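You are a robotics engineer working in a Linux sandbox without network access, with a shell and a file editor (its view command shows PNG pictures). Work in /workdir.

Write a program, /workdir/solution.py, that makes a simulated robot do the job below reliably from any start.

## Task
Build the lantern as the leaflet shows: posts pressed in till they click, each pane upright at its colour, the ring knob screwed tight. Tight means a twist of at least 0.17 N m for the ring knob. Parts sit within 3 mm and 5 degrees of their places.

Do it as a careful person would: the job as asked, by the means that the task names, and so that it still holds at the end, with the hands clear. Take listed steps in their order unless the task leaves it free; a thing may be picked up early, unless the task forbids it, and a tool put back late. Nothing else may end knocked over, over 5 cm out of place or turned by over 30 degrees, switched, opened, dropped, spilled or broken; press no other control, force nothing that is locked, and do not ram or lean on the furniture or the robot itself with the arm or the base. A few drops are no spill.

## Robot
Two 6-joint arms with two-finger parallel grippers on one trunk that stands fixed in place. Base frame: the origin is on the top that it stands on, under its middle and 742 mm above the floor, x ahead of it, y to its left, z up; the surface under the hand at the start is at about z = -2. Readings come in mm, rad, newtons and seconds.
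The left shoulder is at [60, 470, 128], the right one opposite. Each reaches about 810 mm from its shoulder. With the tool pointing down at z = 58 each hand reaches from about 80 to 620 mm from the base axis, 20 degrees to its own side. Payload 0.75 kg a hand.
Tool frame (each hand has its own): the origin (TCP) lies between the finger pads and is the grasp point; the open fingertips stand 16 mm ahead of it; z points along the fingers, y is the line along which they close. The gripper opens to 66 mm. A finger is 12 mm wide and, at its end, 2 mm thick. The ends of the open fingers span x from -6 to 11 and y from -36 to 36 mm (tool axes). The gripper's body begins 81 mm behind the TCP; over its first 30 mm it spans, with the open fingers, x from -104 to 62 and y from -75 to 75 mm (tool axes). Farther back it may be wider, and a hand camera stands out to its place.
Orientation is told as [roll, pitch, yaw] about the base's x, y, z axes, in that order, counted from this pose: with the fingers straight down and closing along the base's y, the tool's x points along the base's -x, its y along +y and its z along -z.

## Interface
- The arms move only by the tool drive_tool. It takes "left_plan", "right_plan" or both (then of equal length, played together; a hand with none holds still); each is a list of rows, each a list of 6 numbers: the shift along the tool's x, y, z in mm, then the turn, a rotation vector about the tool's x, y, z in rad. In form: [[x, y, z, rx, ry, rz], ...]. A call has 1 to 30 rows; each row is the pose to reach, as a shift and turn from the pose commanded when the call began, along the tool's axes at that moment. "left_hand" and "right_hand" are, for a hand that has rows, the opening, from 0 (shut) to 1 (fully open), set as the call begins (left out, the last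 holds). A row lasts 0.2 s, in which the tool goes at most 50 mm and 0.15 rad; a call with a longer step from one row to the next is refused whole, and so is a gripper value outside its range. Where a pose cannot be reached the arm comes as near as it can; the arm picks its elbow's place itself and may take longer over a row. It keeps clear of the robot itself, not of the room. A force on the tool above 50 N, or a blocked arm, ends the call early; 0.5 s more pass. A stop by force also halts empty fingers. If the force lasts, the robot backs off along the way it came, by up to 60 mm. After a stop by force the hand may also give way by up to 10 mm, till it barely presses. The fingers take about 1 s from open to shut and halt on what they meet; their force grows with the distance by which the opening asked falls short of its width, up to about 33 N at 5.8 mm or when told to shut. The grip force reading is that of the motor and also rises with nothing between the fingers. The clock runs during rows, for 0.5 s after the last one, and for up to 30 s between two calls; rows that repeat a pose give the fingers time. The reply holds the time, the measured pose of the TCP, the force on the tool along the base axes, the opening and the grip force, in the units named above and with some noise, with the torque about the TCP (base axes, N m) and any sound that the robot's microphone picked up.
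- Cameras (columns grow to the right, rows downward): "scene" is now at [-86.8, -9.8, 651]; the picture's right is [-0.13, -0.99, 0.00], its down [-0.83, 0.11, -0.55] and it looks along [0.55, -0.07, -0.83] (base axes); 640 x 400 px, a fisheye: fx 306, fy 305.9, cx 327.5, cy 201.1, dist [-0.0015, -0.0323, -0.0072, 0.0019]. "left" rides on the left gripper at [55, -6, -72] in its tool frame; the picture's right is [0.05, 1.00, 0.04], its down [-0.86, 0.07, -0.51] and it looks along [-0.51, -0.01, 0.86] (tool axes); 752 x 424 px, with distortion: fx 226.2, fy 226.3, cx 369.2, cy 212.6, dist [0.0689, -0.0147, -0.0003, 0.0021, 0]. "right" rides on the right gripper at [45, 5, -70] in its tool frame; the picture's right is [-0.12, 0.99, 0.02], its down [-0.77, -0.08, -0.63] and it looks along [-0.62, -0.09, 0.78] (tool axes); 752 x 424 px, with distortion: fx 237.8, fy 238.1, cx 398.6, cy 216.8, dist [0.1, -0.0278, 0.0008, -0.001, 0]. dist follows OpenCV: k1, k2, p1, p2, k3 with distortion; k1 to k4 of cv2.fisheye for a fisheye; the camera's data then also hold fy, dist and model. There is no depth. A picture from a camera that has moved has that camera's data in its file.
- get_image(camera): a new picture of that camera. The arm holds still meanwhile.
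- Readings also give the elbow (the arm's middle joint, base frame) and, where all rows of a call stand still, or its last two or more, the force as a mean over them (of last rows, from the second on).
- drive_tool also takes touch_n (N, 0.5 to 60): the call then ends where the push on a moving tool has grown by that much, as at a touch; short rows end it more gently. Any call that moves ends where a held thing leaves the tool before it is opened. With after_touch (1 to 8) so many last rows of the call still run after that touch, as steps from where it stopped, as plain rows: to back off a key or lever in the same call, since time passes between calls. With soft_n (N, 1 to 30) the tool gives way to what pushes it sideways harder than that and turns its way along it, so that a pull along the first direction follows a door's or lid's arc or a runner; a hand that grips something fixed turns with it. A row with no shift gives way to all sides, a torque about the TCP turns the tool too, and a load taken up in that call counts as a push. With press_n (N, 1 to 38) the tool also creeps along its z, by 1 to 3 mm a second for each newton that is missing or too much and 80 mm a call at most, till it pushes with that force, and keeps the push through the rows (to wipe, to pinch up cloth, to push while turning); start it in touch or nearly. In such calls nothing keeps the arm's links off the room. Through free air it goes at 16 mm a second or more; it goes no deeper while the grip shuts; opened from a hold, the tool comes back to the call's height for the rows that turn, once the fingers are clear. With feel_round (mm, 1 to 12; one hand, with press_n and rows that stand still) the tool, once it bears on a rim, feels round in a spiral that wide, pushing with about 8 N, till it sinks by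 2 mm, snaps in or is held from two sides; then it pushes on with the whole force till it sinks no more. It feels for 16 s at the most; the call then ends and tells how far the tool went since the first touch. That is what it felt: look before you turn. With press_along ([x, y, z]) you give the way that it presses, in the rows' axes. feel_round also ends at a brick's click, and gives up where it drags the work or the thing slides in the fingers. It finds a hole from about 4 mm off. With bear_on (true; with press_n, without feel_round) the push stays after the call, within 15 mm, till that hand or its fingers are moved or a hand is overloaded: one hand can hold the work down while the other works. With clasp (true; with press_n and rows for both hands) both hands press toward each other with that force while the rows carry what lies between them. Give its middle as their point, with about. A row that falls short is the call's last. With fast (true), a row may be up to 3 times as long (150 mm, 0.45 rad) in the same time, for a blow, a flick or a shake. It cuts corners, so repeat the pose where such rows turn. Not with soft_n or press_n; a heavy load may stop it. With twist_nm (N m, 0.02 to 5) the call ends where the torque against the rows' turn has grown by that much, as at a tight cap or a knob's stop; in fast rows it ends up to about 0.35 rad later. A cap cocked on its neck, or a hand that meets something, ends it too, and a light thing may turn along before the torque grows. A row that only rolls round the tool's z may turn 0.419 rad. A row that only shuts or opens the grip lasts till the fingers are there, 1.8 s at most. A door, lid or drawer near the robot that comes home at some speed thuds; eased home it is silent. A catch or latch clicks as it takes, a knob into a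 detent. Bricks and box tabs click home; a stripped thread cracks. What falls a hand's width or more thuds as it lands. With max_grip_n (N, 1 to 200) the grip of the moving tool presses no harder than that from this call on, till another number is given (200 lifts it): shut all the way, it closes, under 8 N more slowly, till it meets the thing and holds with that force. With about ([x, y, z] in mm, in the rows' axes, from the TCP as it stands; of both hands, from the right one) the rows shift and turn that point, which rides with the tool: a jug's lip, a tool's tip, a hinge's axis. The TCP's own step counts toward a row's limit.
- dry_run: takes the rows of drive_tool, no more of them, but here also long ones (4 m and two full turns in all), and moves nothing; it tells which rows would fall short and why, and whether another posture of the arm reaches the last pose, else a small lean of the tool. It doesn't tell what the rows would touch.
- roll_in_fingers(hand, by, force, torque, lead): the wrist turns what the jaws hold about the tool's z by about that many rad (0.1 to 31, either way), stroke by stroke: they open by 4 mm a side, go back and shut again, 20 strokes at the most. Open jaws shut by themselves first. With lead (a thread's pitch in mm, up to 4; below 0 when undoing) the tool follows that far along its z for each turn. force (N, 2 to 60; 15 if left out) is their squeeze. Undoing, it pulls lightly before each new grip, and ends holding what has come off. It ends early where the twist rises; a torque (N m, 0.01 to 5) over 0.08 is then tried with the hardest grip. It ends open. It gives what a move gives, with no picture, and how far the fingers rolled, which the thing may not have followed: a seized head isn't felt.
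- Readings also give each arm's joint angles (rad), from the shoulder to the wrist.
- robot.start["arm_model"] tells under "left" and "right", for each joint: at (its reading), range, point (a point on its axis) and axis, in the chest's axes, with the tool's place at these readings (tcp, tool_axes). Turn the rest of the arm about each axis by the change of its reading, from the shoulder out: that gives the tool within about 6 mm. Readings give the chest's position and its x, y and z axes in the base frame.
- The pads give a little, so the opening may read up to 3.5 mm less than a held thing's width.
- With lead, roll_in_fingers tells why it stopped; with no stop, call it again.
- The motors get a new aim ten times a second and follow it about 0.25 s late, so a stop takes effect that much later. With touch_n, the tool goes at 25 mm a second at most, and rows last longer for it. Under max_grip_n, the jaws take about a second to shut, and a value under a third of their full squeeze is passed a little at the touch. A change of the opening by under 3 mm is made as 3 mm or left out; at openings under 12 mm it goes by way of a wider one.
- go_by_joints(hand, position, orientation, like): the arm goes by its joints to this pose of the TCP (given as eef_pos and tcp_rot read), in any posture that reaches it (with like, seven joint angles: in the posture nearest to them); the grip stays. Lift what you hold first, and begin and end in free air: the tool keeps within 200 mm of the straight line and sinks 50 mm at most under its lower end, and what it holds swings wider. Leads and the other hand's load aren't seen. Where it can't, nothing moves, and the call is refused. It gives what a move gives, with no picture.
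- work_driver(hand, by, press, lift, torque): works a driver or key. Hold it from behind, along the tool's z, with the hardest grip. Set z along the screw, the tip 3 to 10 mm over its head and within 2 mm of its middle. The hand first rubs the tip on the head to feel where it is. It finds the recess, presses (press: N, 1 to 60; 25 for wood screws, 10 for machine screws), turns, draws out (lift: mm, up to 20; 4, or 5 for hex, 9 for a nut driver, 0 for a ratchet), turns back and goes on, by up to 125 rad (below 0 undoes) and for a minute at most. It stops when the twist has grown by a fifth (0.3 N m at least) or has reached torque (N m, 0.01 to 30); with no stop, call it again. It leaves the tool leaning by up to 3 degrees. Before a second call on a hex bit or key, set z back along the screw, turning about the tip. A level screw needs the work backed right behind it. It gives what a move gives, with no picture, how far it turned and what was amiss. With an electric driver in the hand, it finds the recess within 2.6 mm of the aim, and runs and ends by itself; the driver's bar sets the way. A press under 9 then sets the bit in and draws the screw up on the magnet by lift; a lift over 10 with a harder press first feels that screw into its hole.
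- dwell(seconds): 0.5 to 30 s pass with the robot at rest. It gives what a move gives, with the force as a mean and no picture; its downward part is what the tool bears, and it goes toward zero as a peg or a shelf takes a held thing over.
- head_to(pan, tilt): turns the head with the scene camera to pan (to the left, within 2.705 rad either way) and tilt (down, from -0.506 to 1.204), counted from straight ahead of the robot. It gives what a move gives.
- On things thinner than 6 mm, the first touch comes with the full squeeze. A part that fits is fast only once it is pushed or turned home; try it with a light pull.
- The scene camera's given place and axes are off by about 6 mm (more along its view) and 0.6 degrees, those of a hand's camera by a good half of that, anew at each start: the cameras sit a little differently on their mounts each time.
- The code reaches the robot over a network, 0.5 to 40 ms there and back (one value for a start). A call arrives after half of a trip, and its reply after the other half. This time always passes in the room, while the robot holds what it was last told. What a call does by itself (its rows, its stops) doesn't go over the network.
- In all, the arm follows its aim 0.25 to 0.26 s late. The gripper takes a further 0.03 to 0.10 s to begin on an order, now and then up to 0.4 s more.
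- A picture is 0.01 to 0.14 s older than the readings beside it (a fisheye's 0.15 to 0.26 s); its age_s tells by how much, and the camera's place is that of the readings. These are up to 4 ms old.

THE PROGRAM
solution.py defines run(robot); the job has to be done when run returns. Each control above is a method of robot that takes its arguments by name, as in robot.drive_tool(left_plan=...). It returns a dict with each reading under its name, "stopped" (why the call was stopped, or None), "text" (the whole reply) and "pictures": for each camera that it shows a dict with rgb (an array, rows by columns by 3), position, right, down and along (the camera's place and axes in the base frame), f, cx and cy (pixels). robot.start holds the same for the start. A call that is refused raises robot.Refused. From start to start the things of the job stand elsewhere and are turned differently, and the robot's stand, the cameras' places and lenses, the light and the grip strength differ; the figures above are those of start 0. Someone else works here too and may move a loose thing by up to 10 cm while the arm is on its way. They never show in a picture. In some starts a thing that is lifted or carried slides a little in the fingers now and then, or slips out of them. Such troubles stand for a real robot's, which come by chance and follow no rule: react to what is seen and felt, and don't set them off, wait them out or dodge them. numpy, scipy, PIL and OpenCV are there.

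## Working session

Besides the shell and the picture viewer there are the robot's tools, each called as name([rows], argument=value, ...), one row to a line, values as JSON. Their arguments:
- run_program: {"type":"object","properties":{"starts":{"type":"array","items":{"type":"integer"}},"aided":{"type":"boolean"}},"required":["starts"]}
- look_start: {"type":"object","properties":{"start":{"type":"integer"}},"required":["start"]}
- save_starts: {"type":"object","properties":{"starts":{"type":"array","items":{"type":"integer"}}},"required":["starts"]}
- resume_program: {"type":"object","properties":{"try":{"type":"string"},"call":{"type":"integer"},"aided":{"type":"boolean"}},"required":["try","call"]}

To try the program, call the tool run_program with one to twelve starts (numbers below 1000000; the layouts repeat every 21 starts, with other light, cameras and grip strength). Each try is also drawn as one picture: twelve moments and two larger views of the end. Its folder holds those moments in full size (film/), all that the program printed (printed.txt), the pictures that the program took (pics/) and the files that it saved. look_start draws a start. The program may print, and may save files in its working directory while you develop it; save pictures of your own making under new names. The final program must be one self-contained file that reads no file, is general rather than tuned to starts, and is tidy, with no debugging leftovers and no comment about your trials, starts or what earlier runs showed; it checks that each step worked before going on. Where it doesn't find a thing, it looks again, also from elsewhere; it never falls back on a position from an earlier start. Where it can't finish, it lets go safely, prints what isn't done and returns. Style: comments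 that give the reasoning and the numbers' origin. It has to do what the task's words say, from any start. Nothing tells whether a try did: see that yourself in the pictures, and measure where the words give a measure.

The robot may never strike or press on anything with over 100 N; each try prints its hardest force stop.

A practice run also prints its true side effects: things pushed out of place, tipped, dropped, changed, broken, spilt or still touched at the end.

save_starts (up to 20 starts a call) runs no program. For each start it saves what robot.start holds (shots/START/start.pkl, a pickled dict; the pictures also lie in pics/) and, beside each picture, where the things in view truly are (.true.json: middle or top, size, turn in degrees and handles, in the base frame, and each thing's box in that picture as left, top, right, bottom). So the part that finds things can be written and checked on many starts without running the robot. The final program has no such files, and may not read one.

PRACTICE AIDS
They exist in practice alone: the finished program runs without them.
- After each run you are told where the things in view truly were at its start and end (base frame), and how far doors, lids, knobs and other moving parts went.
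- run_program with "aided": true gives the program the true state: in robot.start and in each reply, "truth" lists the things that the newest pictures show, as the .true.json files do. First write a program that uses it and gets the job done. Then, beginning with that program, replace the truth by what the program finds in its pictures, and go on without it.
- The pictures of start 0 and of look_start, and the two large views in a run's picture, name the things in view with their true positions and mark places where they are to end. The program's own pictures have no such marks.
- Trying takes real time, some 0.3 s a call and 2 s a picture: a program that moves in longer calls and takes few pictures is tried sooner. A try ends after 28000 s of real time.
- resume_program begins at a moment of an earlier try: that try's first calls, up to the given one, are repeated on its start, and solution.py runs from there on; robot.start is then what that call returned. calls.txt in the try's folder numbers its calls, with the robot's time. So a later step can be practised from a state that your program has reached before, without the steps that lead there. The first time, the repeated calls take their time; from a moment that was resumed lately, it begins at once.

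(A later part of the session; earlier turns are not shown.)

```bash
cd /workdir && ls -la . src dev && wc src/* && cat src/a_geom.py src/b_arm.py
```

```text
.:
total 116
drwxr-xr-x 10 agent agent  4096 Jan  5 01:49 .
drwxr-xr-x 22 root  root   4096 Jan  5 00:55 ..
drwxr-xr-x  2 agent agent  4096 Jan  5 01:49 __pycache__
drwxr-xr-x  2 agent agent  4096 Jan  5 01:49 dev
drwxr-xr-x  2 agent agent  4096 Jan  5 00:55 pics
drwxr-xr-x 18 agent agent  4096 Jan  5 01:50 runs
drwxr-xr-x 42 agent agent  4096 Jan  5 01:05 shots
-rw-r--r--  1 agent agent 77521 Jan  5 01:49 solution.py
drwxr-xr-x  2 agent agent  4096 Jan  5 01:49 src
drwxr-xr-x  3 agent agent  4096 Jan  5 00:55 start0
drwxr-xr-x  2 agent agent  4096 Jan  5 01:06 v

dev:
total 132
drwxr-xr-x  2 agent agent 4096 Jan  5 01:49 .
drwxr-xr-x 10 agent agent 4096 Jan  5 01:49 ..
-rwxr-xr-x  1 agent agent  277 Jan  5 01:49 build.sh
-rw-r--r--  1 agent agent  752 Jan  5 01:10 crop.py
-rw-r--r--  1 agent agent 3954 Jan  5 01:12 ex2.py
-rw-r--r--  1 agent agent 2450 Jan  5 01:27 ex3.py
-rw-r--r--  1 agent agent 2274 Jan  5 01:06 exlib.py
-rw-r--r--  1 agent agent 1532 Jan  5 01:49 fake.py
-rw-r--r--  1 agent agent 1711 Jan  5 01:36 geom0.py
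-rw-r--r--  1 agent agent 3567 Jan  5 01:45 lib.py
-rw-r--r--  1 agent agent  607 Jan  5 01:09 mont.py
-rw-r--r--  1 agent agent  617 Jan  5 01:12 t1.py
-rw-r--r--  1 agent agent 1109 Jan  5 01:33 t10.py
-rw-r--r--  1 agent agent 1867 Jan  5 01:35 t11.py
-rw-r--r--  1 agent agent 1116 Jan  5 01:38 t12.py
-rw-r--r--  1 agent agent  934 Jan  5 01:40 t13.py
-rw-r--r--  1 agent agent 2423 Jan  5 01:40 t14.py
-rw-r--r--  1 agent agent 1012 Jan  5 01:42 t15.py
-rw-r--r--  1 agent agent  526 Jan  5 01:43 t16.py
-rw-r--r--  1 agent agent  867 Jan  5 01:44 t17.py
-rw-r--r--  1 agent agent 1931 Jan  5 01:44 t18.py
-rw-r--r--  1 agent agent 1523 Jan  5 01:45 t19.py
-rw-r--r--  1 agent agent  388 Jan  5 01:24 t2.py
-rw-r--r--  1 agent agent 1223 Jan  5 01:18 t3.py
-rw-r--r--  1 agent agent 1614 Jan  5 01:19 t4.py
-rw-r--r--  1 agent agent 1739 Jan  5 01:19 t5.py
-rw-r--r--  1 agent agent 2627 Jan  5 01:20 t6.py
-rw-r--r--  1 agent agent  447 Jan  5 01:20 t7.py
-rw-r--r--  1 agent agent 2199 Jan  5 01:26 t8.py
-rw-r--r--  1 agent agent  414 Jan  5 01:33 t9.py
-rw-r--r--  1 agent agent 7895 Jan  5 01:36 vis0.py
-rw-r--r--  1 agent agent 3323 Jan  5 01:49 z_debug.py

src:
total 96
drwxr-xr-x  2 agent agent  4096 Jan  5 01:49 .
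drwxr-xr-x 10 agent agent  4096 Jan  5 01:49 ..
-rw-r--r--  1 agent agent  2895 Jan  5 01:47 a_geom.py
-rw-r--r--  1 agent agent  4000 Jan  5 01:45 b_arm.py
-rw-r--r--  1 agent agent 11528 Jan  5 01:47 c_shapes.py
-rw-r--r--  1 agent agent  4427 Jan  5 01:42 d_vision.py
-rw-r--r--  1 agent agent 14499 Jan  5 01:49 e_world.py
-rw-r--r--  1 agent agent  6378 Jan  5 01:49 f_find.py
-rw-r--r--  1 agent agent  8968 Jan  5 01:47 g_plan.py
-rw-r--r--  1 agent agent  7081 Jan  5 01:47 h_motion.py
-rw-r--r--  1 agent agent  3243 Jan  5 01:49 i_kit.py
-rw-r--r--  1 agent agent 10181 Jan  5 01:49 j_scout.py
  106   358  2895 src/a_geom.py
   87   558  4000 src/b_arm.py
  246  1366 11528 src/c_shapes.py
   79   593  4427 src/d_vision.py
  279  1793 14499 src/e_world.py
  116   741  6378 src/f_find.py
  161  1052  8968 src/g_plan.py
  129   771  7081 src/h_motion.py
   50   454  3243 src/i_kit.py
  190  1005 10181 src/j_scout.py
 1443  8691 73200 total
import itertools

import cv2
import numpy as np
from scipy.sparse.csgraph import dijkstra
from scipy.spatial import ConvexHull
from scipy.spatial.transform import Rotation

# ----------------------------------------------------------------------------
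# Poses: 4 x 4 matrices or stacks of them; lengths in mm, angles in rad
# ----------------------------------------------------------------------------

DEG = np.pi / 180
QUARTERS = np.arange(4) * np.pi / 2
UP = np.array([0.0, 0.0, 1.0])
RANDOM = np.random.default_rng(0)


def norm(v):
    return np.sqrt(np.sum(np.square(v), axis=-1))


def unit(v):
    return np.asarray(v, float) / np.maximum(norm(v), 1e-9)[..., None]


def vector(*parts):
    return np.stack(np.broadcast_arrays(*parts), axis=-1).astype(float)


def combinations(*ranges):
    """Every combination of the values given, as one flat array for each range."""
    return [grid.ravel() for grid in np.meshgrid(*ranges, indexing="ij")]


def pose(rotation, place=(0, 0, 0)):
    T = np.zeros(np.broadcast_shapes(np.shape(rotation)[:-2], np.shape(place)[:-1]) + (4, 4))
    T[..., :3, :3], T[..., :3, 3], T[..., 3, 3] = rotation, place, 1
    return T


def place_of(T):
    return T[..., :3, 3]


def shift(x=0.0, y=0.0, z=0.0):
    return pose(np.eye(3), vector(x, y, z))


def from_six(v):
    """The pose for a shift and a rotation vector."""
    v = np.array(v, float)
    rotation = Rotation.from_rotvec(v[..., 3:].reshape(-1, 3)).as_matrix()
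    return pose(rotation.reshape(v.shape[:-1] + (3, 3)), v[..., :3])


def to_six(T):
    spin = Rotation.from_matrix(T[..., :3, :3].reshape(-1, 3, 3)).as_rotvec()
    return np.concatenate([place_of(T), spin.reshape(T.shape[:-2] + (3,))], axis=-1)


def turn(x=0.0, y=0.0, z=0.0):
    """The pose that turns by the rotation vector (x, y, z)."""
    return from_six(vector(0, 0, 0, x, y, z))


def standing(x, y, z=0.0, yaw=0.0):
    return from_six(vector(x, y, z, 0, 0, yaw))


def inv(T):
    back = np.swapaxes(T[..., :3, :3], -1, -2)
    return pose(back, -(back @ T[..., :3, 3:])[..., 0])


def sized(T, scale):
    """The same pose with its shift scaled."""
    return pose(T[..., :3, :3], place_of(T) * np.asarray(scale)[..., None])


def apply(T, points):
    """Carries a point, or rows of points, out of the frame T."""
    points = np.asarray(points, float)
    if points.ndim == 1:
        return T[..., :3, :3] @ points + place_of(T)
    return points @ np.swapaxes(T[..., :3, :3], -1, -2) + place_of(T)[..., None, :]


def gap(A, B):
    """Distance and angle between two poses."""
    v = to_six(inv(A) @ B)
    return norm(v[..., :3]), norm(v[..., 3:])


def yaw_of(T):
    return np.arctan2(T[..., 1, 0] - T[..., 0, 1], T[..., 0, 0] + T[..., 1, 1])


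def tilt_of(T):
    return np.arccos(np.clip(T[..., 2, 2], -1, 1))


def wrap(angle, period=2 * np.pi):
    return (angle + period / 2) % period - period / 2


# ----------------------------------------------------------------------------
# The arms. The link lengths are those of robot.start["arm_model"].
# ----------------------------------------------------------------------------

SIDE = {"left": -1, "right": 1}  # the left arm's rolling joints count the other way round
OTHER = {"left": "right", "right": "left"}
SHOULDER = {hand: shift(60, -470 * side, 128) for hand, side in SIDE.items()}
ELBOW_OFFSET, LINK, HAND_LENGTH = 59.55, 300.0, 199.75
FINGERS_DOWN = pose(np.diag([-1.0, 1.0, -1.0]))
FULL_OPENING, FINGERTIP = 66.0, 16.3

# The joints' ranges less a margin. The elbow is never quite stretched, and the wrist stays
# bent to one side: where it is straight, its two rolling joints would have to whirl round.
LOWEST = np.array([-2.2, -0.8, 0.45, -2.2, 0.25, -2.95])
HIGHEST = np.array([2.4, 1.15, 2.9, 2.2, 2.12, 2.95])


def links(hand, q):
    """The frames of the six links and of the tool at the joint angles q."""
    q, side = np.moveaxis(np.asarray(q, float), -1, 0), SIDE[hand]
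    steps = [SHOULDER[hand] @ turn(z=side * q[0]), turn(y=q[1]),
             from_six(vector(ELBOW_OFFSET, 0, LINK, 0, q[2], 0)), standing(0, 0, LINK, side * q[3]),
             turn(y=q[4]), turn(z=side * q[5]), shift(z=HAND_LENGTH)]
    return list(itertools.accumulate(steps, np.matmul))


def forward(hand, q):
    return links(hand, q)[-1]


def inverse(hand, T):
    """Joint angles for the tool pose T, elbow up. Out of reach they fail in_range."""
    side = SIDE[hand]
    x, y, z = np.moveaxis(apply(T, [0, 0, -HAND_LENGTH]) - place_of(SHOULDER[hand]), -1, 0)
    upper, kink = np.hypot(ELBOW_OFFSET, LINK), np.arctan2(ELBOW_OFFSET, LINK)
    bend = np.arccos(np.clip((x * x + y * y + z * z - upper ** 2 - LINK ** 2) / (2 * upper * LINK), -1, 1))
    lean = np.arctan2(np.hypot(x, y), z) - np.arctan2(LINK * np.sin(bend), upper + LINK * np.cos(bend))
    waist = np.arctan2(y, x)
    W = inv(turn(z=waist) @ turn(y=lean + bend)) @ T
    return vector(side * waist, lean - kink, bend + kink, side * np.arctan2(W[..., 1, 2], W[..., 0, 2]),
                  tilt_of(W), side * np.arctan2(W[..., 2, 1], -W[..., 2, 0]))


def leeway(q):
    """How far the tightest joint is from the end of its range."""
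    return np.minimum(q - LOWEST, HIGHEST - q).min(axis=-1)


def in_range(q):
    return leeway(q) > 0


def aimed(yaw=0.0, pitch=0.0, roll=0.0):
    """A tool orientation: fingers down, swung up by pitch toward the heading yaw, then rolled."""
    return turn(z=yaw) @ turn(y=-np.asarray(pitch)) @ FINGERS_DOWN @ turn(z=roll)


def beads(first, last, count):
    """A row of balls, each as x, y, z and radius."""
    return np.linspace(first, last, count)


def hand_balls(opening, lens):
    """Balls that fill the gripper, in the tool's frame; lens is where its camera sits."""
    finger = np.vstack([beads((5.5, 1.5, 14, 2.5), (11, 10.5, -22, 8), 7),
                        beads((0, 1.5, 14, 2.5), (-9, 10.5, -22, 8), 7),
                        beads((11, 15, -34, 11), (11, 16, -60, 14), 3),
                        beads((-12, 15, -34, 11), (-18, 16, -60, 14), 3)]) + [0, opening / 2, 0, 0]
    return np.vstack([finger, finger * [1, -1, 1, 1],
                      beads((8, -56, -90, 21), (8, 56, -90, 21), 5),
                      beads((-18, -56, -90, 21), (-18, 56, -90, 21), 5),
                      beads((0, 0, -122, 32), (-80, 0, -120, 30), 3),
                      beads((32, 0, -88, 10), (lens[0] + 5, lens[1], lens[2] - 10, 15), 2)])


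LINK_BALLS = {1: beads((0, 0, 60, 44), (0, 0, 300, 32), 6),
              2: beads((0, 0, 0, 46), (0, 0, 300, 35), 8),
              4: beads((0, 0, 35, 36), (-15, 0, 55, 36), 2)}
POLE_BALLS = beads((0, 0, 60, 32), (-140, 0, 620, 40), 15)  # the pole that carries the head


def carried(T, balls):
    """Balls carried out of the frame T."""
    middles = apply(T, balls[:, :3])
    return np.concatenate([middles, np.broadcast_to(balls[:, 3:], middles.shape[:-1] + (1,))], axis=-1)
```

```bash
cd /workdir && cat src/c_shapes.py src/d_vision.py
```

```text
# ----------------------------------------------------------------------------
# Shapes, measured in close pictures of the kit at the size whose base is 156 mm wide.
# All parts of a kit share one scale, which is found anew each time.
# ----------------------------------------------------------------------------


class Shape:
    """Points on edges (to fit to pictures), convex solids (that hide and collide) and coloured spots.

    An edge point with a radius lies on the axis of something round and stands for its outline,
    the sign telling on which side.
    """

    def __init__(self):
        self.points, self.ways, self.radii = np.zeros((0, 3)), np.zeros((0, 3)), np.zeros(0)
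        self.solids, self.corners, self.spots = [], np.zeros((0, 3)), {}

    def edge(self, points, ways, radius=0.0):
        for r in {radius, -radius}:
            self.points = np.vstack([self.points, points])
            self.ways = np.vstack([self.ways, np.broadcast_to(unit(ways), points.shape)])
            self.radii = np.r_[self.radii, np.full(len(points), r)]

    def line(self, a, b, count, radius=0.0):
        self.edge(np.linspace(a, b, count + 2)[1:-1], np.subtract(b, a), radius)

    def loop(self, corners, *counts):
        for i, corner in enumerate(corners):
            self.line(corners[i - 1], corner, counts[i % len(counts)])

    def circle(self, T, size, count, radius=0.0):
        rim = disc(size, 0, count)
        self.edge(apply(T, rim), np.cross(UP, rim) @ T[:3, :3].T, radius)

    def solid(self, *corners):
        corners = np.vstack(corners)
        self.solids.append(np.unique(ConvexHull(corners).equations.round(5), axis=0))
        self.corners = np.vstack([self.corners, corners])

    def block(self, half_x, half_y, low, high, along_y, along_x, along_z):
        bottom, top = oblong(half_x, half_y, low), oblong(half_x, half_y, high)
        self.loop(bottom, along_y, along_x)
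        self.loop(top, along_y, along_x)
        for a, b in zip(bottom, top):
            self.line(a, b, along_z)

    def drum(self, radius, low, high, around, along):
        self.circle(shift(z=low), radius, around)
        self.circle(shift(z=high), radius, around)
        self.line([0, 0, low], [0, 0, high], along, radius)
        self.solid(disc(radius, low), disc(radius, high))

    def spot(self, colour, points):
        self.spots[colour] = np.vstack([self.spots.get(colour, np.zeros((0, 3))), points])

    def outline(self, eye):
        """The edge points, those of round bodies moved out to where the eye's rays graze them."""
        to_eye = eye - self.points
        to_eye -= self.ways * np.sum(to_eye * self.ways, axis=1, keepdims=True)
        share = np.minimum(abs(self.radii) / np.maximum(norm(to_eye), 1e-6), 1)[:, None]
        toward, radii = unit(to_eye), self.radii[:, None]
        return self.points + abs(radii) * share * toward + radii * np.sqrt(1 - share ** 2) * np.cross(self.ways, toward)

    def hides(self, points, eye, margin):
        """Whether a solid, grown by the margin, lies between each point and the eye."""
        hidden = False
        for planes in self.solids:
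            outside = points @ planes[:, :3].T + planes[:, 3] - margin
            rate = (eye - points) @ planes[:, :3].T + 1e-9
            crossing = -outside / rate
            enters = np.where(rate < 0, crossing, 0).max(axis=-1)
            hidden = hidden | (enters < np.where(rate > 0, crossing, 1).min(axis=-1))
        return hidden

    def distance(self, points):
        """How far outside the shape each point lies, at the least."""
        return np.min([(points @ planes[:, :3].T + planes[:, 3]).max(axis=-1) for planes in self.solids], axis=0)


def oblong(half_x, half_y, z):
    return vector(half_x * np.array([1, -1, -1, 1]), half_y * np.array([1, 1, -1, -1]), z)


def disc(radius, z, count=16):
    angles = np.arange(count) * 2 * np.pi / count
    return vector(radius * np.cos(angles), radius * np.sin(angles), z)


def box(half_x, half_y, low, high):
    return np.vstack([oblong(half_x, half_y, low), oblong(half_x, half_y, high)])


COLOURS = ("red", "green", "blue", "yellow")  # of the base's sides, anticlockwise from its x axis
BASE_TOP, POST_PITCH, RING_RADIUS, RING_HEIGHT = 24.0, 60.0, 25.0, 10.0
TENON, POST_HEIGHT, PIN = 14.0, 150.0, 10.0
PANE_HALF, PANE_HEIGHT = 54.4, 148.0
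FRAME_HEIGHT = 14.0
CANDLE_RADIUS, CANDLE_HEIGHT = 20.0, 70.0
ROOF_PLUG, ROOF_TOP, STUD_TOP = 8.0, 69.3, 80.0
NUT_RADIUS, NUT_HEIGHT = 13.8, 13.5


def base_shape(half=78.0, strip=35.0, strip_from=66.0, strip_drop=11.7, socket=5.3, bore=21.0):
    shape, top = Shape(), BASE_TOP
    shape.loop(oblong(half, half, top), 16)
    shape.loop(oblong(half, half, 0), 6)
    shape.solid(box(half, half, 0, top))
    for T, colour in zip(turn(z=QUARTERS), COLOURS):
        shape.line(*apply(T, [[half, half, 0], [half, half, top]]), 2)
        shape.line(*apply(T, [[strip_from, -strip, top + 0.3], [strip_from, strip, top + 0.3]]), 8)
        shape.line(*apply(T, [[half + 0.3, -strip, top - strip_drop], [half + 0.3, strip, top - strip_drop]]), 6)
        for y in (-strip, strip):
            shape.line(*apply(T, [[strip_from, y, top + 0.3], [half, y, top + 0.3]]), 3)
            shape.line(*apply(T, [[half + 0.3, y, top], [half + 0.3, y, top - strip_drop]]), 3)
        shape.loop(apply(T @ shift(POST_PITCH, POST_PITCH), oblong(socket, socket, top)), 3)
        shape.spot(colour, apply(T, vector(72, [-22, 0, 22], top)))
        shape.spot("slate", apply(T, [[48, 0, top], [42, 42, top]]))
    shape.circle(shift(z=top + RING_HEIGHT), RING_RADIUS, 20)
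    shape.circle(shift(z=top + RING_HEIGHT), bore, 20)
    shape.solid(disc(RING_RADIUS, top), disc(RING_RADIUS, top + RING_HEIGHT))
    return shape


def post_shape(half=10.0, core=5.0, groove=2.6, mouth=4.3, lead=4.0, chamfer=1.5, pin=3.4):
    shape, top = Shape(), POST_HEIGHT
    for T in turn(z=QUARTERS):
        shape.line(*apply(T, [[half, half, 0], [half, half, top]]), 22)
        shape.line(*apply(T, [[core, core, chamfer - TENON], [core, core, 0]]), 4)
        shape.line(*apply(T, [[core, -core, chamfer - TENON], [core, core, chamfer - TENON]]), 3)
        for side in (-1, 1):
            shape.line(*apply(T, [[half, side * groove, 0], [half, side * groove, top - lead]]), 9)
            shape.line(*apply(T, [[half, side * groove, 0], [half, side * half, 0]]), 2)
            shape.line(*apply(T, [[half, side * mouth, top], [half, side * half, top]]), 2)
    shape.line([0, 0, top], [0, 0, top + PIN - chamfer], 4, pin)
    shape.circle(shift(z=top + PIN), pin - chamfer, 6)
    shape.solid(box(half, half, 0, top))
    shape.solid(box(core, core, chamfer - TENON, 0), oblong(core - chamfer, core - chamfer, -TENON))
    shape.solid(disc(pin, top, 8), disc(pin, top + PIN - chamfer, 8), disc(pin - chamfer, top + PIN, 8))
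    shape.spot("shaded wood", vector(0, 0, np.linspace(20, 135, 4)))
    return shape


def pane_shape(half=2.0):
    shape = Shape()
    shape.block(PANE_HALF, half, 0, PANE_HEIGHT, 2, 18, 18)
    shape.solid(box(PANE_HALF, half, 0, PANE_HEIGHT))
    return shape


def frame_shape(half=75.0, inner=50.4, hole=4.1):
    shape = Shape()
    shape.block(half, half, 0, FRAME_HEIGHT, 12, 12, 2)
    shape.block(inner, inner, 0, FRAME_HEIGHT, 8, 8, 0)
    for T in turn(z=QUARTERS):
        for z in (0, FRAME_HEIGHT):
            shape.circle(T @ shift(POST_PITCH, POST_PITCH, z), hole, 6)
        shape.solid(apply(T @ shift((half + inner) / 2), box((half - inner) / 2, half, 0, FRAME_HEIGHT)))
        shape.spot("wood", apply(T, vector(63, [-40, -14, 14, 40], FRAME_HEIGHT)))
        shape.spot("table", apply(T, [[25, 25, 0], [96, 0, 0]]))
    return shape


def candle_shape(dome=5.0):
    shape = Shape()
    shape.drum(CANDLE_RADIUS, 0, CANDLE_HEIGHT - dome, 28, 12)
    shape.solid(disc(CANDLE_RADIUS - 1, CANDLE_HEIGHT - dome), disc(3, CANDLE_HEIGHT))
    shape.spot("wax", np.vstack([disc(13, CANDLE_HEIGHT, 6), disc(10, 25, 3)]))
    return shape


def roof_shape(half=80.0, eaves=2.0, crown=20.0, ridge=45.6, chimney=17.0, stud=2.7, plug=50.0):
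    shape = Shape()
    foot, head = oblong(half, half, ROOF_PLUG + eaves), oblong(crown, crown, ridge)
    shape.loop(oblong(half, half, ROOF_PLUG), 14)
    shape.loop(foot, 14)
    shape.loop(head, 3)
    for a, b in zip(foot, head):
        shape.line(a, b, 8)
    shape.solid(oblong(half, half, ROOF_PLUG), foot, head)
    shape.drum(chimney, ridge, ROOF_TOP, 14, 5)
    shape.drum(stud, ROOF_TOP, STUD_TOP, 6, 3)
    shape.block(plug, plug, 0, ROOF_PLUG, 6, 6, 2)
    shape.solid(box(plug, plug, 0, ROOF_PLUG))
    shape.spot("copper", np.vstack([oblong(68, 68, 18), disc(68, 18, 4), disc(40, 38, 8)]))
    shape.spot("table", disc(104, 0, 4))
    return shape


def knob_shape(neck=7.0, neck_top=22.0, ring_middle=34.9, ring=16.5, wire=1.5):
    shape, ring_pose = Shape(), shift(z=ring_middle) @ turn(x=np.pi / 2)
    shape.drum(NUT_RADIUS, 0, NUT_HEIGHT, 20, 6)
    shape.solid(disc(NUT_RADIUS - 1, NUT_HEIGHT), disc(neck, neck_top))
    shape.circle(ring_pose, ring, 22, wire)
    shape.spot("brass", np.vstack([disc(7, 7, 5), apply(ring_pose, disc(ring, 0, 6))]))
    shape.spot("table", [[0, 0, ring_middle], [26, 0, 10], [-26, 0, 10]])
    return shape


def holder_shape(half_x, half_y, height):
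    shape = Shape()
    shape.block(half_x, half_y, 0, height, 9, 14, 2)
    shape.solid(box(half_x, half_y, 0, height))
    x, y = combinations(np.linspace(8 - half_x, half_x - 8, 5), [8 - half_y, half_y - 8])
    shape.spot("pine", vector(x, y, height))
    shape.spot("table", vector(1.3 * x, y * (half_y + 25) / (half_y - 8), 0))
    return shape


def fingers_shape(opening):
    """The straight edges of both fingers that their own camera sees, and the fingers' bulk."""
    shape = Shape()
    for side in (-1, 1):
        def at(*points):
            return (np.array(points) + [0, opening / 2, 0]) * [1, side, 1]
        tip = at((8.2, 0, 16.3), (-1.7, 0, 16.3), (8.2, 2, 16.3), (-1.7, 2, 16.3))
        knee = at((16, 5, -34), (-20, 5, -34), (18.4, 24.2, -34), (-20, 24.2, -34))
        bulge = at(*itertools.product((24, -25), (6.5, 27.5), (-41,)), *itertools.product((25, -33), (7, 28), (-70,)))
        shape.line(*at((8.17, 2.05, 16.3), (17.5, 22.3, -29.8)), 14)
        shape.line(*at((-2.3, 0.1, 14.4), (-25.5, 6.7, -49.3)), 14)
        shape.line(*at((8.17, -0.1, 16.3), (-2.3, -0.1, 16.4)), 5)
        shape.solid(tip, knee)
        shape.solid(knee, bulge)
    return shape


def leaflet_shape(half=210.0, depth=193.0, height=266.0):
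    """The board leans back along y. Its size varies apart from the kit's, so its solid is made larger."""
    shape = Shape()
    shape.loop(np.array([[half, 0, 0], [-half, 0, 0], [-half, depth, height], [half, depth, height]]), 20)
    shape.solid(oblong(half + 20, depth / 2 + 12, 0) + [0, depth / 2, 0], oblong(half + 20, 8, height + 18) + [0, depth + 8, 0])
    x, up = combinations(np.linspace(15 - half, half - 15, 6), np.linspace(0.08, 0.8, 4))
    shape.spot("paper", vector(x, up * depth, up * height))
    shape.spot("table", vector(np.linspace(-half, half, 8), -15, 0))
    return shape


def stand_shape():
    """The robot's foot and the two arms' plates and turrets, in the base frame."""
    shape = Shape()
    shape.solid(disc(56, -10), disc(56, 45))
    for shoulder in SHOULDER.values():
        shape.solid(box(150, 102, -10, 20) + [12, shoulder[1, 3], 0])
        shape.solid(box(112, 55, 0, 80) + [3, shoulder[1, 3], 0])
    return shape


# ----------------------------------------------------------------------------
# Pictures
# ----------------------------------------------------------------------------


def sample(image, pixels, method=cv2.INTER_LINEAR):
    """The image's values at a two-dimensional array of pixel positions; zero outside it."""
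    return cv2.remap(image, np.clip(pixels, -9, 9999).astype(np.float32), None, method)


def given_pose(data):
    u, _, v = np.linalg.svd(np.array([data["right"], data["down"], data["along"]]).T)
    return pose(u @ v, data["position"])


class Picture:
    """A picture with its lens, and with how the arms and fingers stood."""

    def __init__(self, camera, data, joints, openings):
        self.camera, self.joints, self.openings = camera, dict(joints), dict(openings)
        self.given = given_pose(data)
        self.rgb = data["rgb"].astype(np.float32)
        # Colour counts more than brightness for edges: shading and highlights change only the latter.
        self.vivid = 2.2 * self.rgb - 1.4 * self.rgb.mean(axis=2, keepdims=True)
        self.size = np.array(self.rgb.shape[1::-1])
        self.focal = np.array([data["f"], data.get("fy", data["f"])])
        self.centre = np.array([data["cx"], data["cy"]])
        self.dist, self.fisheye = data.get("dist", np.zeros(5)), data.get("model") == "fisheye"
        self.grains = {}

    def project(self, points):
        """Pixel positions of points that are given in the camera's frame."""
        depth, k = np.maximum(points[..., 2], 1e-3), self.dist
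        x, y = points[..., 0] / depth, points[..., 1] / depth
        r2 = x * x + y * y + 1e-12
        if self.fisheye:
            angle = np.arctan(np.sqrt(r2))
            a2 = angle * angle
            gain = angle * (1 + a2 * (k[0] + a2 * (k[1] + a2 * (k[2] + a2 * k[3])))) / np.sqrt(r2)
            return vector(x * gain, y * gain) * self.focal + self.centre
        capped = np.minimum(r2, 4.0)  # far outside the picture the polynomial would fold back into it
        gain = np.maximum(1 + capped * (k[0] + capped * (k[1] + capped * k[4])), 0.7)
        u = x * gain + 2 * k[2] * x * y + k[3] * (r2 + 2 * x * x)
        v = y * gain + 2 * k[3] * x * y + k[2] * (r2 + 2 * y * y)
        return vector(u, v) * self.focal + self.centre

    def shows(self, points, border=5):
        """Whether points in the camera's frame lie in the well-drawn part of the picture."""
        pixels = self.project(points)
        ahead = points[..., 2] > (0.42 if self.fisheye else 0.55) * norm(points)
        return ahead & np.all((pixels > border) & (pixels < self.size - 1 - border), axis=-1)

    def grain(self, blur):
        """Which way the edges run: cosine and sine of twice the gradient's angle, faded where it is weak."""
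        if not self.grains:
            soft = cv2.GaussianBlur(self.vivid, (0, 0), 0.8)
            gx, gy = cv2.Sobel(soft, -1, 1, 0) / 8, cv2.Sobel(soft, -1, 0, 1) / 8
            power = (gx * gx + gy * gy).sum(axis=2) + 0.4 * (soft.mean(axis=2) + 10)
            self.grains[0] = np.dstack([(gx * gx - gy * gy).sum(axis=2) / power, 2 * (gx * gy).sum(axis=2) / power])
        if blur not in self.grains:
            self.grains[blur] = cv2.GaussianBlur(self.grains[0], (0, 0), blur)
        return self.grains[blur]

    def nearest_edges(self, pixels, normals, reach):
        """Along each normal: the offset of the likeliest edge within reach, and its clearness from 0 to 1."""
        steps = np.arange(-reach - 1, reach + 1.01, 0.5)
        line = pixels[:, None] + steps[:, None] * normals[:, None]
        along = (normals[:, ::-1] * [1, -1])[:, None]
        profile = np.mean([sample(self.vivid, np.clip(line + k * along, 1, self.size - 3), cv2.INTER_CUBIC)
                           for k in (-1.2, 0, 1.2)], axis=0)
        slope = norm(profile[:, 2:] - profile[:, :-2])
        before, here, after, steps = slope[:, :-2], slope[:, 1:-1], slope[:, 2:], steps[2:-2]
        contrast = here * (here >= before) * (here > after) / np.sqrt(abs(profile[:, 2:-2].mean(axis=2)) + 10)
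        clearness = contrast ** 3 / (contrast ** 3 + 1)
        best = np.arange(len(pixels)), np.argmax(clearness * np.exp(-0.8 * (steps / reach) ** 2), axis=1)
        before, here, after = before[best], here[best], after[best]
        return steps[best[1]] + np.clip(0.25 * (before - after) / np.minimum(before - 2 * here + after, -1e-6), -1, 1), clearness[best]
```

```bash
cd /workdir && cat src/e_world.py
```

```text
# ----------------------------------------------------------------------------
# What is where: one Kalman filter over the robot's own errors and the things' poses
# ----------------------------------------------------------------------------

# The state's layout, and for each part the standard deviation before anything is seen.
SCALE, TABLE = 0, 1
FIT = slice(2, 9)  # what a single fit may be off by, in pose and scale, however many edges it has
SCENE = slice(9, 15)
ARM = {"left": slice(15, 43), "right": slice(43, 71)}
FIT_DOUBT = [0.12, 0.12, 0.12, 0.0015, 0.0015, 0.0015, 0.002]
SCENE_DOUBT = [5, 5, 9, 0.009, 0.009, 0.009]
# Within an arm's part: the joints' zero points, their sag under the arm's weight, how the arm sits
# on its stand, how the camera sits on the hand, and a rest that changes from posture to posture.
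ZERO, SAG, STAND, LENS, REST = slice(0, 6), slice(6, 10), slice(10, 16), slice(16, 22), slice(22, 28)
REST_DOUBT = np.array([0.35, 0.35, 0.35, 0.002, 0.002, 0.002])
ARM_DOUBT = np.r_[0.016, 0.012, 0.012, 0.042, 0.038, 0.05, 0.002, 0.003, 0.008, 0.006,
                  2.5, 2.5, 2.5, 0.009, 0.009, 0.003, 2.5, 2.5, 5, 0.006, 0.006, 0.006, REST_DOUBT]
LINK_MASSES = {1: (0.8, (15, 0, 200)), 2: (0.35, (0, 0, 100)), 3: (0.4, (0, 0, -50)), 5: (0.8, (0, 0, 75))}


def weight_torques(hand, q):
    """The torque (N m) of the arm's own weight on each joint."""
    frames, torques = links(hand, q), []
    for joint, axis in enumerate((2, 1, 1, 2, 1, 2)):
        moment = sum(mass * (apply(frames[link], middle) - place_of(frames[joint]))
                     for link, (mass, middle) in LINK_MASSES.items() if link >= joint)
        sign = SIDE[hand] if axis == 2 else 1
        torques.append(9.81e-3 * sign * np.sum(np.cross(UP, moment) * frames[joint][..., :3, axis], axis=-1))
    return vector(*torques)


def doubt(across, up, tilt, yaw):
    """Standard deviations of a pose, from mm and degrees."""
    return np.array([across, across, up, tilt * DEG, tilt * DEG, yaw * DEG])


class Thing:
    """Its pose is that of its parent, times seat, times the filter's correction, times lie.

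    The parent is the table (None), a hand (its name) or another thing.
    """

    def __init__(self, name, shape, states):
        self.name, self.shape, self.states, self.kind, self.home = name, shape, states, None, None
        self.parent, self.seat, self.lie, self.known, self.scaled = None, np.eye(4), np.eye(4), False, True


class World:
    def __init__(self, mounts):
        self.mounts = mounts  # each hand camera in its tool's frame, as the robot tells it
        self.spread = np.diag(np.r_[0.05, 5, FIT_DOUBT, SCENE_DOUBT, ARM_DOUBT, ARM_DOUBT] ** 2)
        self.state = np.zeros(len(self.spread))
        self.state[[SCALE, TABLE]] = 1, -4
        self.things, self.joints, self.openings = [], {}, {}
        self.fingers = self.add("fingers", None)
        self.fingers.scaled = False

    @property
    def scale(self):
        return self.state[SCALE]

    @property
    def table(self):
        return self.state[TABLE]

    def add(self, name, shape):
        self.things.append(Thing(name, shape, slice(len(self.state), len(self.state) + 6)))
        self.state, self.spread = np.pad(self.state, (0, 6)), np.pad(self.spread, (0, 6))
        return self.things[-1]

    def known(self):
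        return [thing for thing in self.things if thing.known]

    def forget(self, states, deviations):
        self.state[states], self.spread[states], self.spread[:, states] = 0, 0, 0
        self.loosen(states, deviations)

    def loosen(self, states, deviations):
        self.spread[states, states] += np.diag(np.square(deviations))

    def put(self, thing, parent, seat, deviations, lie=np.eye(4)):
        thing.parent, thing.seat, thing.lie, thing.known = parent, seat, lie, thing is not self.fingers
        self.forget(thing.states, deviations)

    def moved(self, hand, q, opening):
        """Takes in an arm's readings. The farther it went, the less of its rest error stays."""
        kept = np.exp(-norm(q - self.joints.get(hand, q)) / 1.5)
        rest = slice(ARM[hand].start + REST.start, ARM[hand].stop)
        self.state[rest] *= kept
        self.spread[rest] *= kept
        self.spread[:, rest] *= kept
        self.loosen(rest, REST_DOUBT * np.sqrt(1 - kept ** 2))
        self.joints[hand], self.openings[hand] = q, opening

    # -- True poses, for the filter's state or for a stack of states

    def tool(self, hand, q=None, state=None):
        q = self.joints[hand] if q is None else q
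        error = (self.state if state is None else state)[..., ARM[hand]]
        angles = q + error[..., ZERO]
        angles[..., 1:5] += error[..., SAG] * weight_torques(hand, q)[..., 1:5]
        stand = SHOULDER[hand] @ from_six(error[..., STAND]) @ inv(SHOULDER[hand])
        return stand @ forward(hand, angles) @ from_six(error[..., REST])

    def joints_for(self, hand, T):
        """The joint readings at which the tool truly is at T."""
        q = wanted = inverse(hand, T)
        for _ in range(4):
            q = q + wrap(wanted - inverse(hand, self.tool(hand, q)))
        return q

    def lens(self, hand, state=None):
        return self.mounts[hand] @ from_six((self.state if state is None else state)[..., ARM[hand]][..., LENS])

    def camera(self, picture, state=None):
        if picture.camera == "scene":
            return picture.given @ from_six((self.state if state is None else state)[..., SCENE])
        return self.tool(picture.camera, picture.joints[picture.camera], state) @ self.lens(picture.camera, state)

    def pose(self, thing, joints=None, state=None):
        state = self.state if state is None else state
        if thing.parent is None:
            seat = shift(z=state[..., TABLE]) @ thing.seat
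        elif thing.parent in SIDE:
            seat = self.tool(thing.parent, (joints or self.joints)[thing.parent], state) @ thing.seat
        else:
            seat = self.pose(thing.parent, joints, state) @ sized(thing.seat, state[..., SCALE])
        return seat @ from_six(state[..., thing.states]) @ sized(thing.lie, state[..., SCALE])

    def size(self, thing):
        return self.scale if thing.scaled else 1.0

    def held(self, hand):
        return next((thing for thing in self.known() if thing.parent == hand), None)

    def on(self, thing, T):
        """The true pose of a frame that is given in the thing's own measures."""
        return self.pose(thing) @ sized(T, self.scale)

    def arm_balls(self, hand, frames, opening):
        parts = [carried(frames[link], balls) for link, balls in LINK_BALLS.items()]
        parts.append(carried(frames[-1], hand_balls(opening, place_of(self.lens(hand)))))
        return np.concatenate(parts, axis=-2)

    def posture(self, hand, q=None):
        """The joint angles at which a flawless arm would have its tool where this one truly has it."""
        return inverse(hand, self.tool(hand, q))

    def standing_arm(self, hand, q, opening):
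        return self.arm_balls(hand, links(hand, self.posture(hand, q)), opening)

    # -- Seeing

    def hidden(self, picture, points, thing=None):
        """Whether an arm or another thing lies between each point and the camera."""
        eye = place_of(self.camera(picture))
        hidden = np.zeros(len(points), bool)
        for hand, q in picture.joints.items():
            if hand == picture.camera:
                to_tool = inv(self.tool(hand, q))
                hidden |= fingers_shape(picture.openings[hand]).hides(apply(to_tool, points), apply(to_tool, eye), 1.0)
            else:
                hidden |= behind_balls(points, eye, self.standing_arm(hand, q, picture.openings[hand]), 2.0)
        for other in self.known():
            if other is not thing:
                to_other, size = inv(self.pose(other, picture.joints)), self.size(other)
                hidden |= other.shape.hides(apply(to_other, points) / size, apply(to_other, eye) / size, 1.0)
        return hidden

    def relation(self, picture, thing, state):
        """The thing's pose in the camera's frame, its scale, and how these seven change with the state."""
        step = 1e-5
        states = state + step * np.eye(len(state) + 1, len(state), -1)
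        T = inv(self.camera(picture, states)) @ self.pose(thing, picture.joints, states) @ from_six(states[:, FIT][:, :6])
        scales = (states[:, SCALE] if thing.scaled else 1) + states[:, FIT][:, 6]
        return T[0], scales[0], np.c_[to_six(inv(T[0]) @ T[1:]), scales[1:] - scales[0]].T / step

    def visible_edges(self, picture, thing, T, scale):
        """The edge points in view at the pose T in the camera's frame, and their normals in the picture."""
        shape, eye = thing.shape, place_of(inv(T)) / scale
        points = shape.outline(eye)
        seen = picture.shows(apply(T, points * scale)) & ~shape.hides(points, eye, -0.15)
        seen &= abs(np.sum(unit(eye - points) * shape.ways, axis=1)) < 0.995
        if thing is not self.fingers:
            seen[seen] = ~self.hidden(picture, apply(self.camera(picture) @ T, points[seen] * scale), thing)
        points, ways = points[seen], shape.ways[seen]
        along = picture.project(apply(T, (points + 0.1 * ways) * scale)) - picture.project(apply(T, points * scale))
        return points, unit(along)[:, ::-1] * [-1, 1]

    def see(self, picture, thing, least=0.55):
        """Fits the thing's edges to the picture. If they fit, the filter learns from it.

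        Returns None if too little of it is in view, else whether it was seen.
        """
        self.forget(FIT, FIT_DOUBT)
        T, scale, J = self.relation(picture, thing, self.state)
        points, normals = self.visible_edges(picture, thing, T, scale)
        if len(points) < 18:
            return None
        change = search_edges(picture, T, scale, points, normals, J @ self.spread @ J.T)
        found, found_scale, state = T @ from_six(change[:6]), scale + change[6], self.state
        for _ in range(2):
            wanted = np.r_[to_six(inv(T) @ found), found_scale - scale] + J @ (state - self.state)
            state = self.state + self.spread @ J.T @ np.linalg.solve(J @ self.spread @ J.T, wanted)
            T, scale, J = self.relation(picture, thing, state)
        for reach in (4, 3, 2, 2, 1.5):
            points, normals = self.visible_edges(picture, thing, T, scale) if reach != 2 else (points, normals)
            if len(points) < 15:
                return None
            pixels = projections(picture, T, scale, points, 1e-4 * np.eye(8, 7, -1))
            slopes = np.sum((pixels[1:] - pixels[0]) * normals, axis=2).T / 1e-4
            offsets, clearness = picture.nearest_edges(pixels[0], normals, reach)
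            # Half a pixel of noise for each point, and less trust in those that stray.
            weights = clearness / (1 + (offsets / (0.4 * reach)) ** 2) ** 2 / 0.5 ** 2
            information = slopes.T @ (slopes * weights[:, None])
            pull = slopes.T @ (weights * offsets) + information @ J @ (state - self.state)
            gain = self.spread @ J.T @ np.linalg.inv(np.eye(7) + information @ J @ self.spread @ J.T)
            state, spread = self.state + gain @ pull, self.spread - gain @ information @ J @ self.spread
            T, scale, J = self.relation(picture, thing, state)
        change = J @ (state - self.state)
        thing.surprise = change @ np.linalg.solve(J @ self.spread @ J.T, change)
        thing.match, thing.count = edge_match(picture, pixels[0], normals, offsets, clearness), len(points)
        thing.fitted = T, scale
        if thing.match < least or thing.surprise > 45:
            return False
        self.state, self.spread = state, (spread + spread.T) / 2
        return True


def behind_balls(points, eye, balls, margin):
    """Whether one of the balls, grown by the margin, lies between each point and the eye."""
    rays = points - eye
    middles = balls[..., :3] - eye
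    along = np.clip(unit(rays) @ np.swapaxes(middles, -1, -2), 0, norm(rays)[..., None])
    off = np.sum(middles ** 2, axis=-1)[..., None, :] - along * (2 * unit(rays) @ np.swapaxes(middles, -1, -2) - along)
    return np.any(off < (balls[..., 3] + margin) ** 2, axis=-1)


def projections(picture, T, scale, points, changes):
    """Where the points show for each change of pose and scale."""
    return picture.project(apply(T @ from_six(changes[:, :6]), points * (scale + changes[:, 6, None, None])))


def doubled(normals):
    return vector(normals[..., 0] ** 2 - normals[..., 1] ** 2, 2 * normals[..., 0] * normals[..., 1])


def edge_match(picture, pixels, normals, offsets, clearness):
    """The share of edge points that lie on an edge of the picture which runs their way."""
    runs_along = np.sum(unit(sample(picture.grain(0.7), pixels[None])[0]) * doubled(normals), axis=1) > 0.75
    return np.mean(runs_along & (abs(offsets) < 1.0) & (clearness > 0.1))


def search_edges(picture, T, scale, points, normals, spread):
    """The change of pose and scale, within the spread, that lays the edges best on the picture's.

    Draws changes at random, keeps the best and draws again ever more closely round them.
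    """
    chosen = np.unique(np.linspace(0, len(points) - 1, 90).astype(int))
    points, normals, root = points[chosen], normals[chosen], np.linalg.cholesky(spread + 1e-12 * np.eye(7))
    pixels = projections(picture, T, scale, points, np.vstack([np.zeros(7), 0.01 * root.T]))
    motion = np.sum((pixels[1:] - pixels[0]) * normals, axis=2) / 0.01
    power, modes = np.linalg.eigh(motion @ motion.T / len(points))
    sway, root = np.sqrt(np.maximum(power, 1e-9)), root @ modes  # pixels for a standard deviation of each mode
    if sway.max() < 0.8:
        return np.zeros(7)
    count = int(np.clip(60 * np.prod(np.maximum(sway / 1.5, 1)), 300, 5000))
    draws = np.vstack([np.zeros(7), 1.3 * RANDOM.normal(size=(count, 7))])
    for blur in (4, 3, 2.5, 2, 1.5, 1, 1):
        if blur > max(sway.max() / 2, 1.5):
            continue
        grain = sample(picture.grain(blur), projections(picture, T, scale, points, draws @ root.T))
        score = np.mean(np.sum(grain * doubled(normals), axis=2), axis=1) - 0.004 * np.sum(draws ** 2, axis=1)
        best = draws[np.argsort(-score)[:25]]
        near = np.repeat(best, min(count // 12, 50), axis=0)
        draws = np.vstack([best, near + RANDOM.normal(size=near.shape) * np.minimum(0.6 * blur / sway, 0.5)])
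    return root @ best[0]
```

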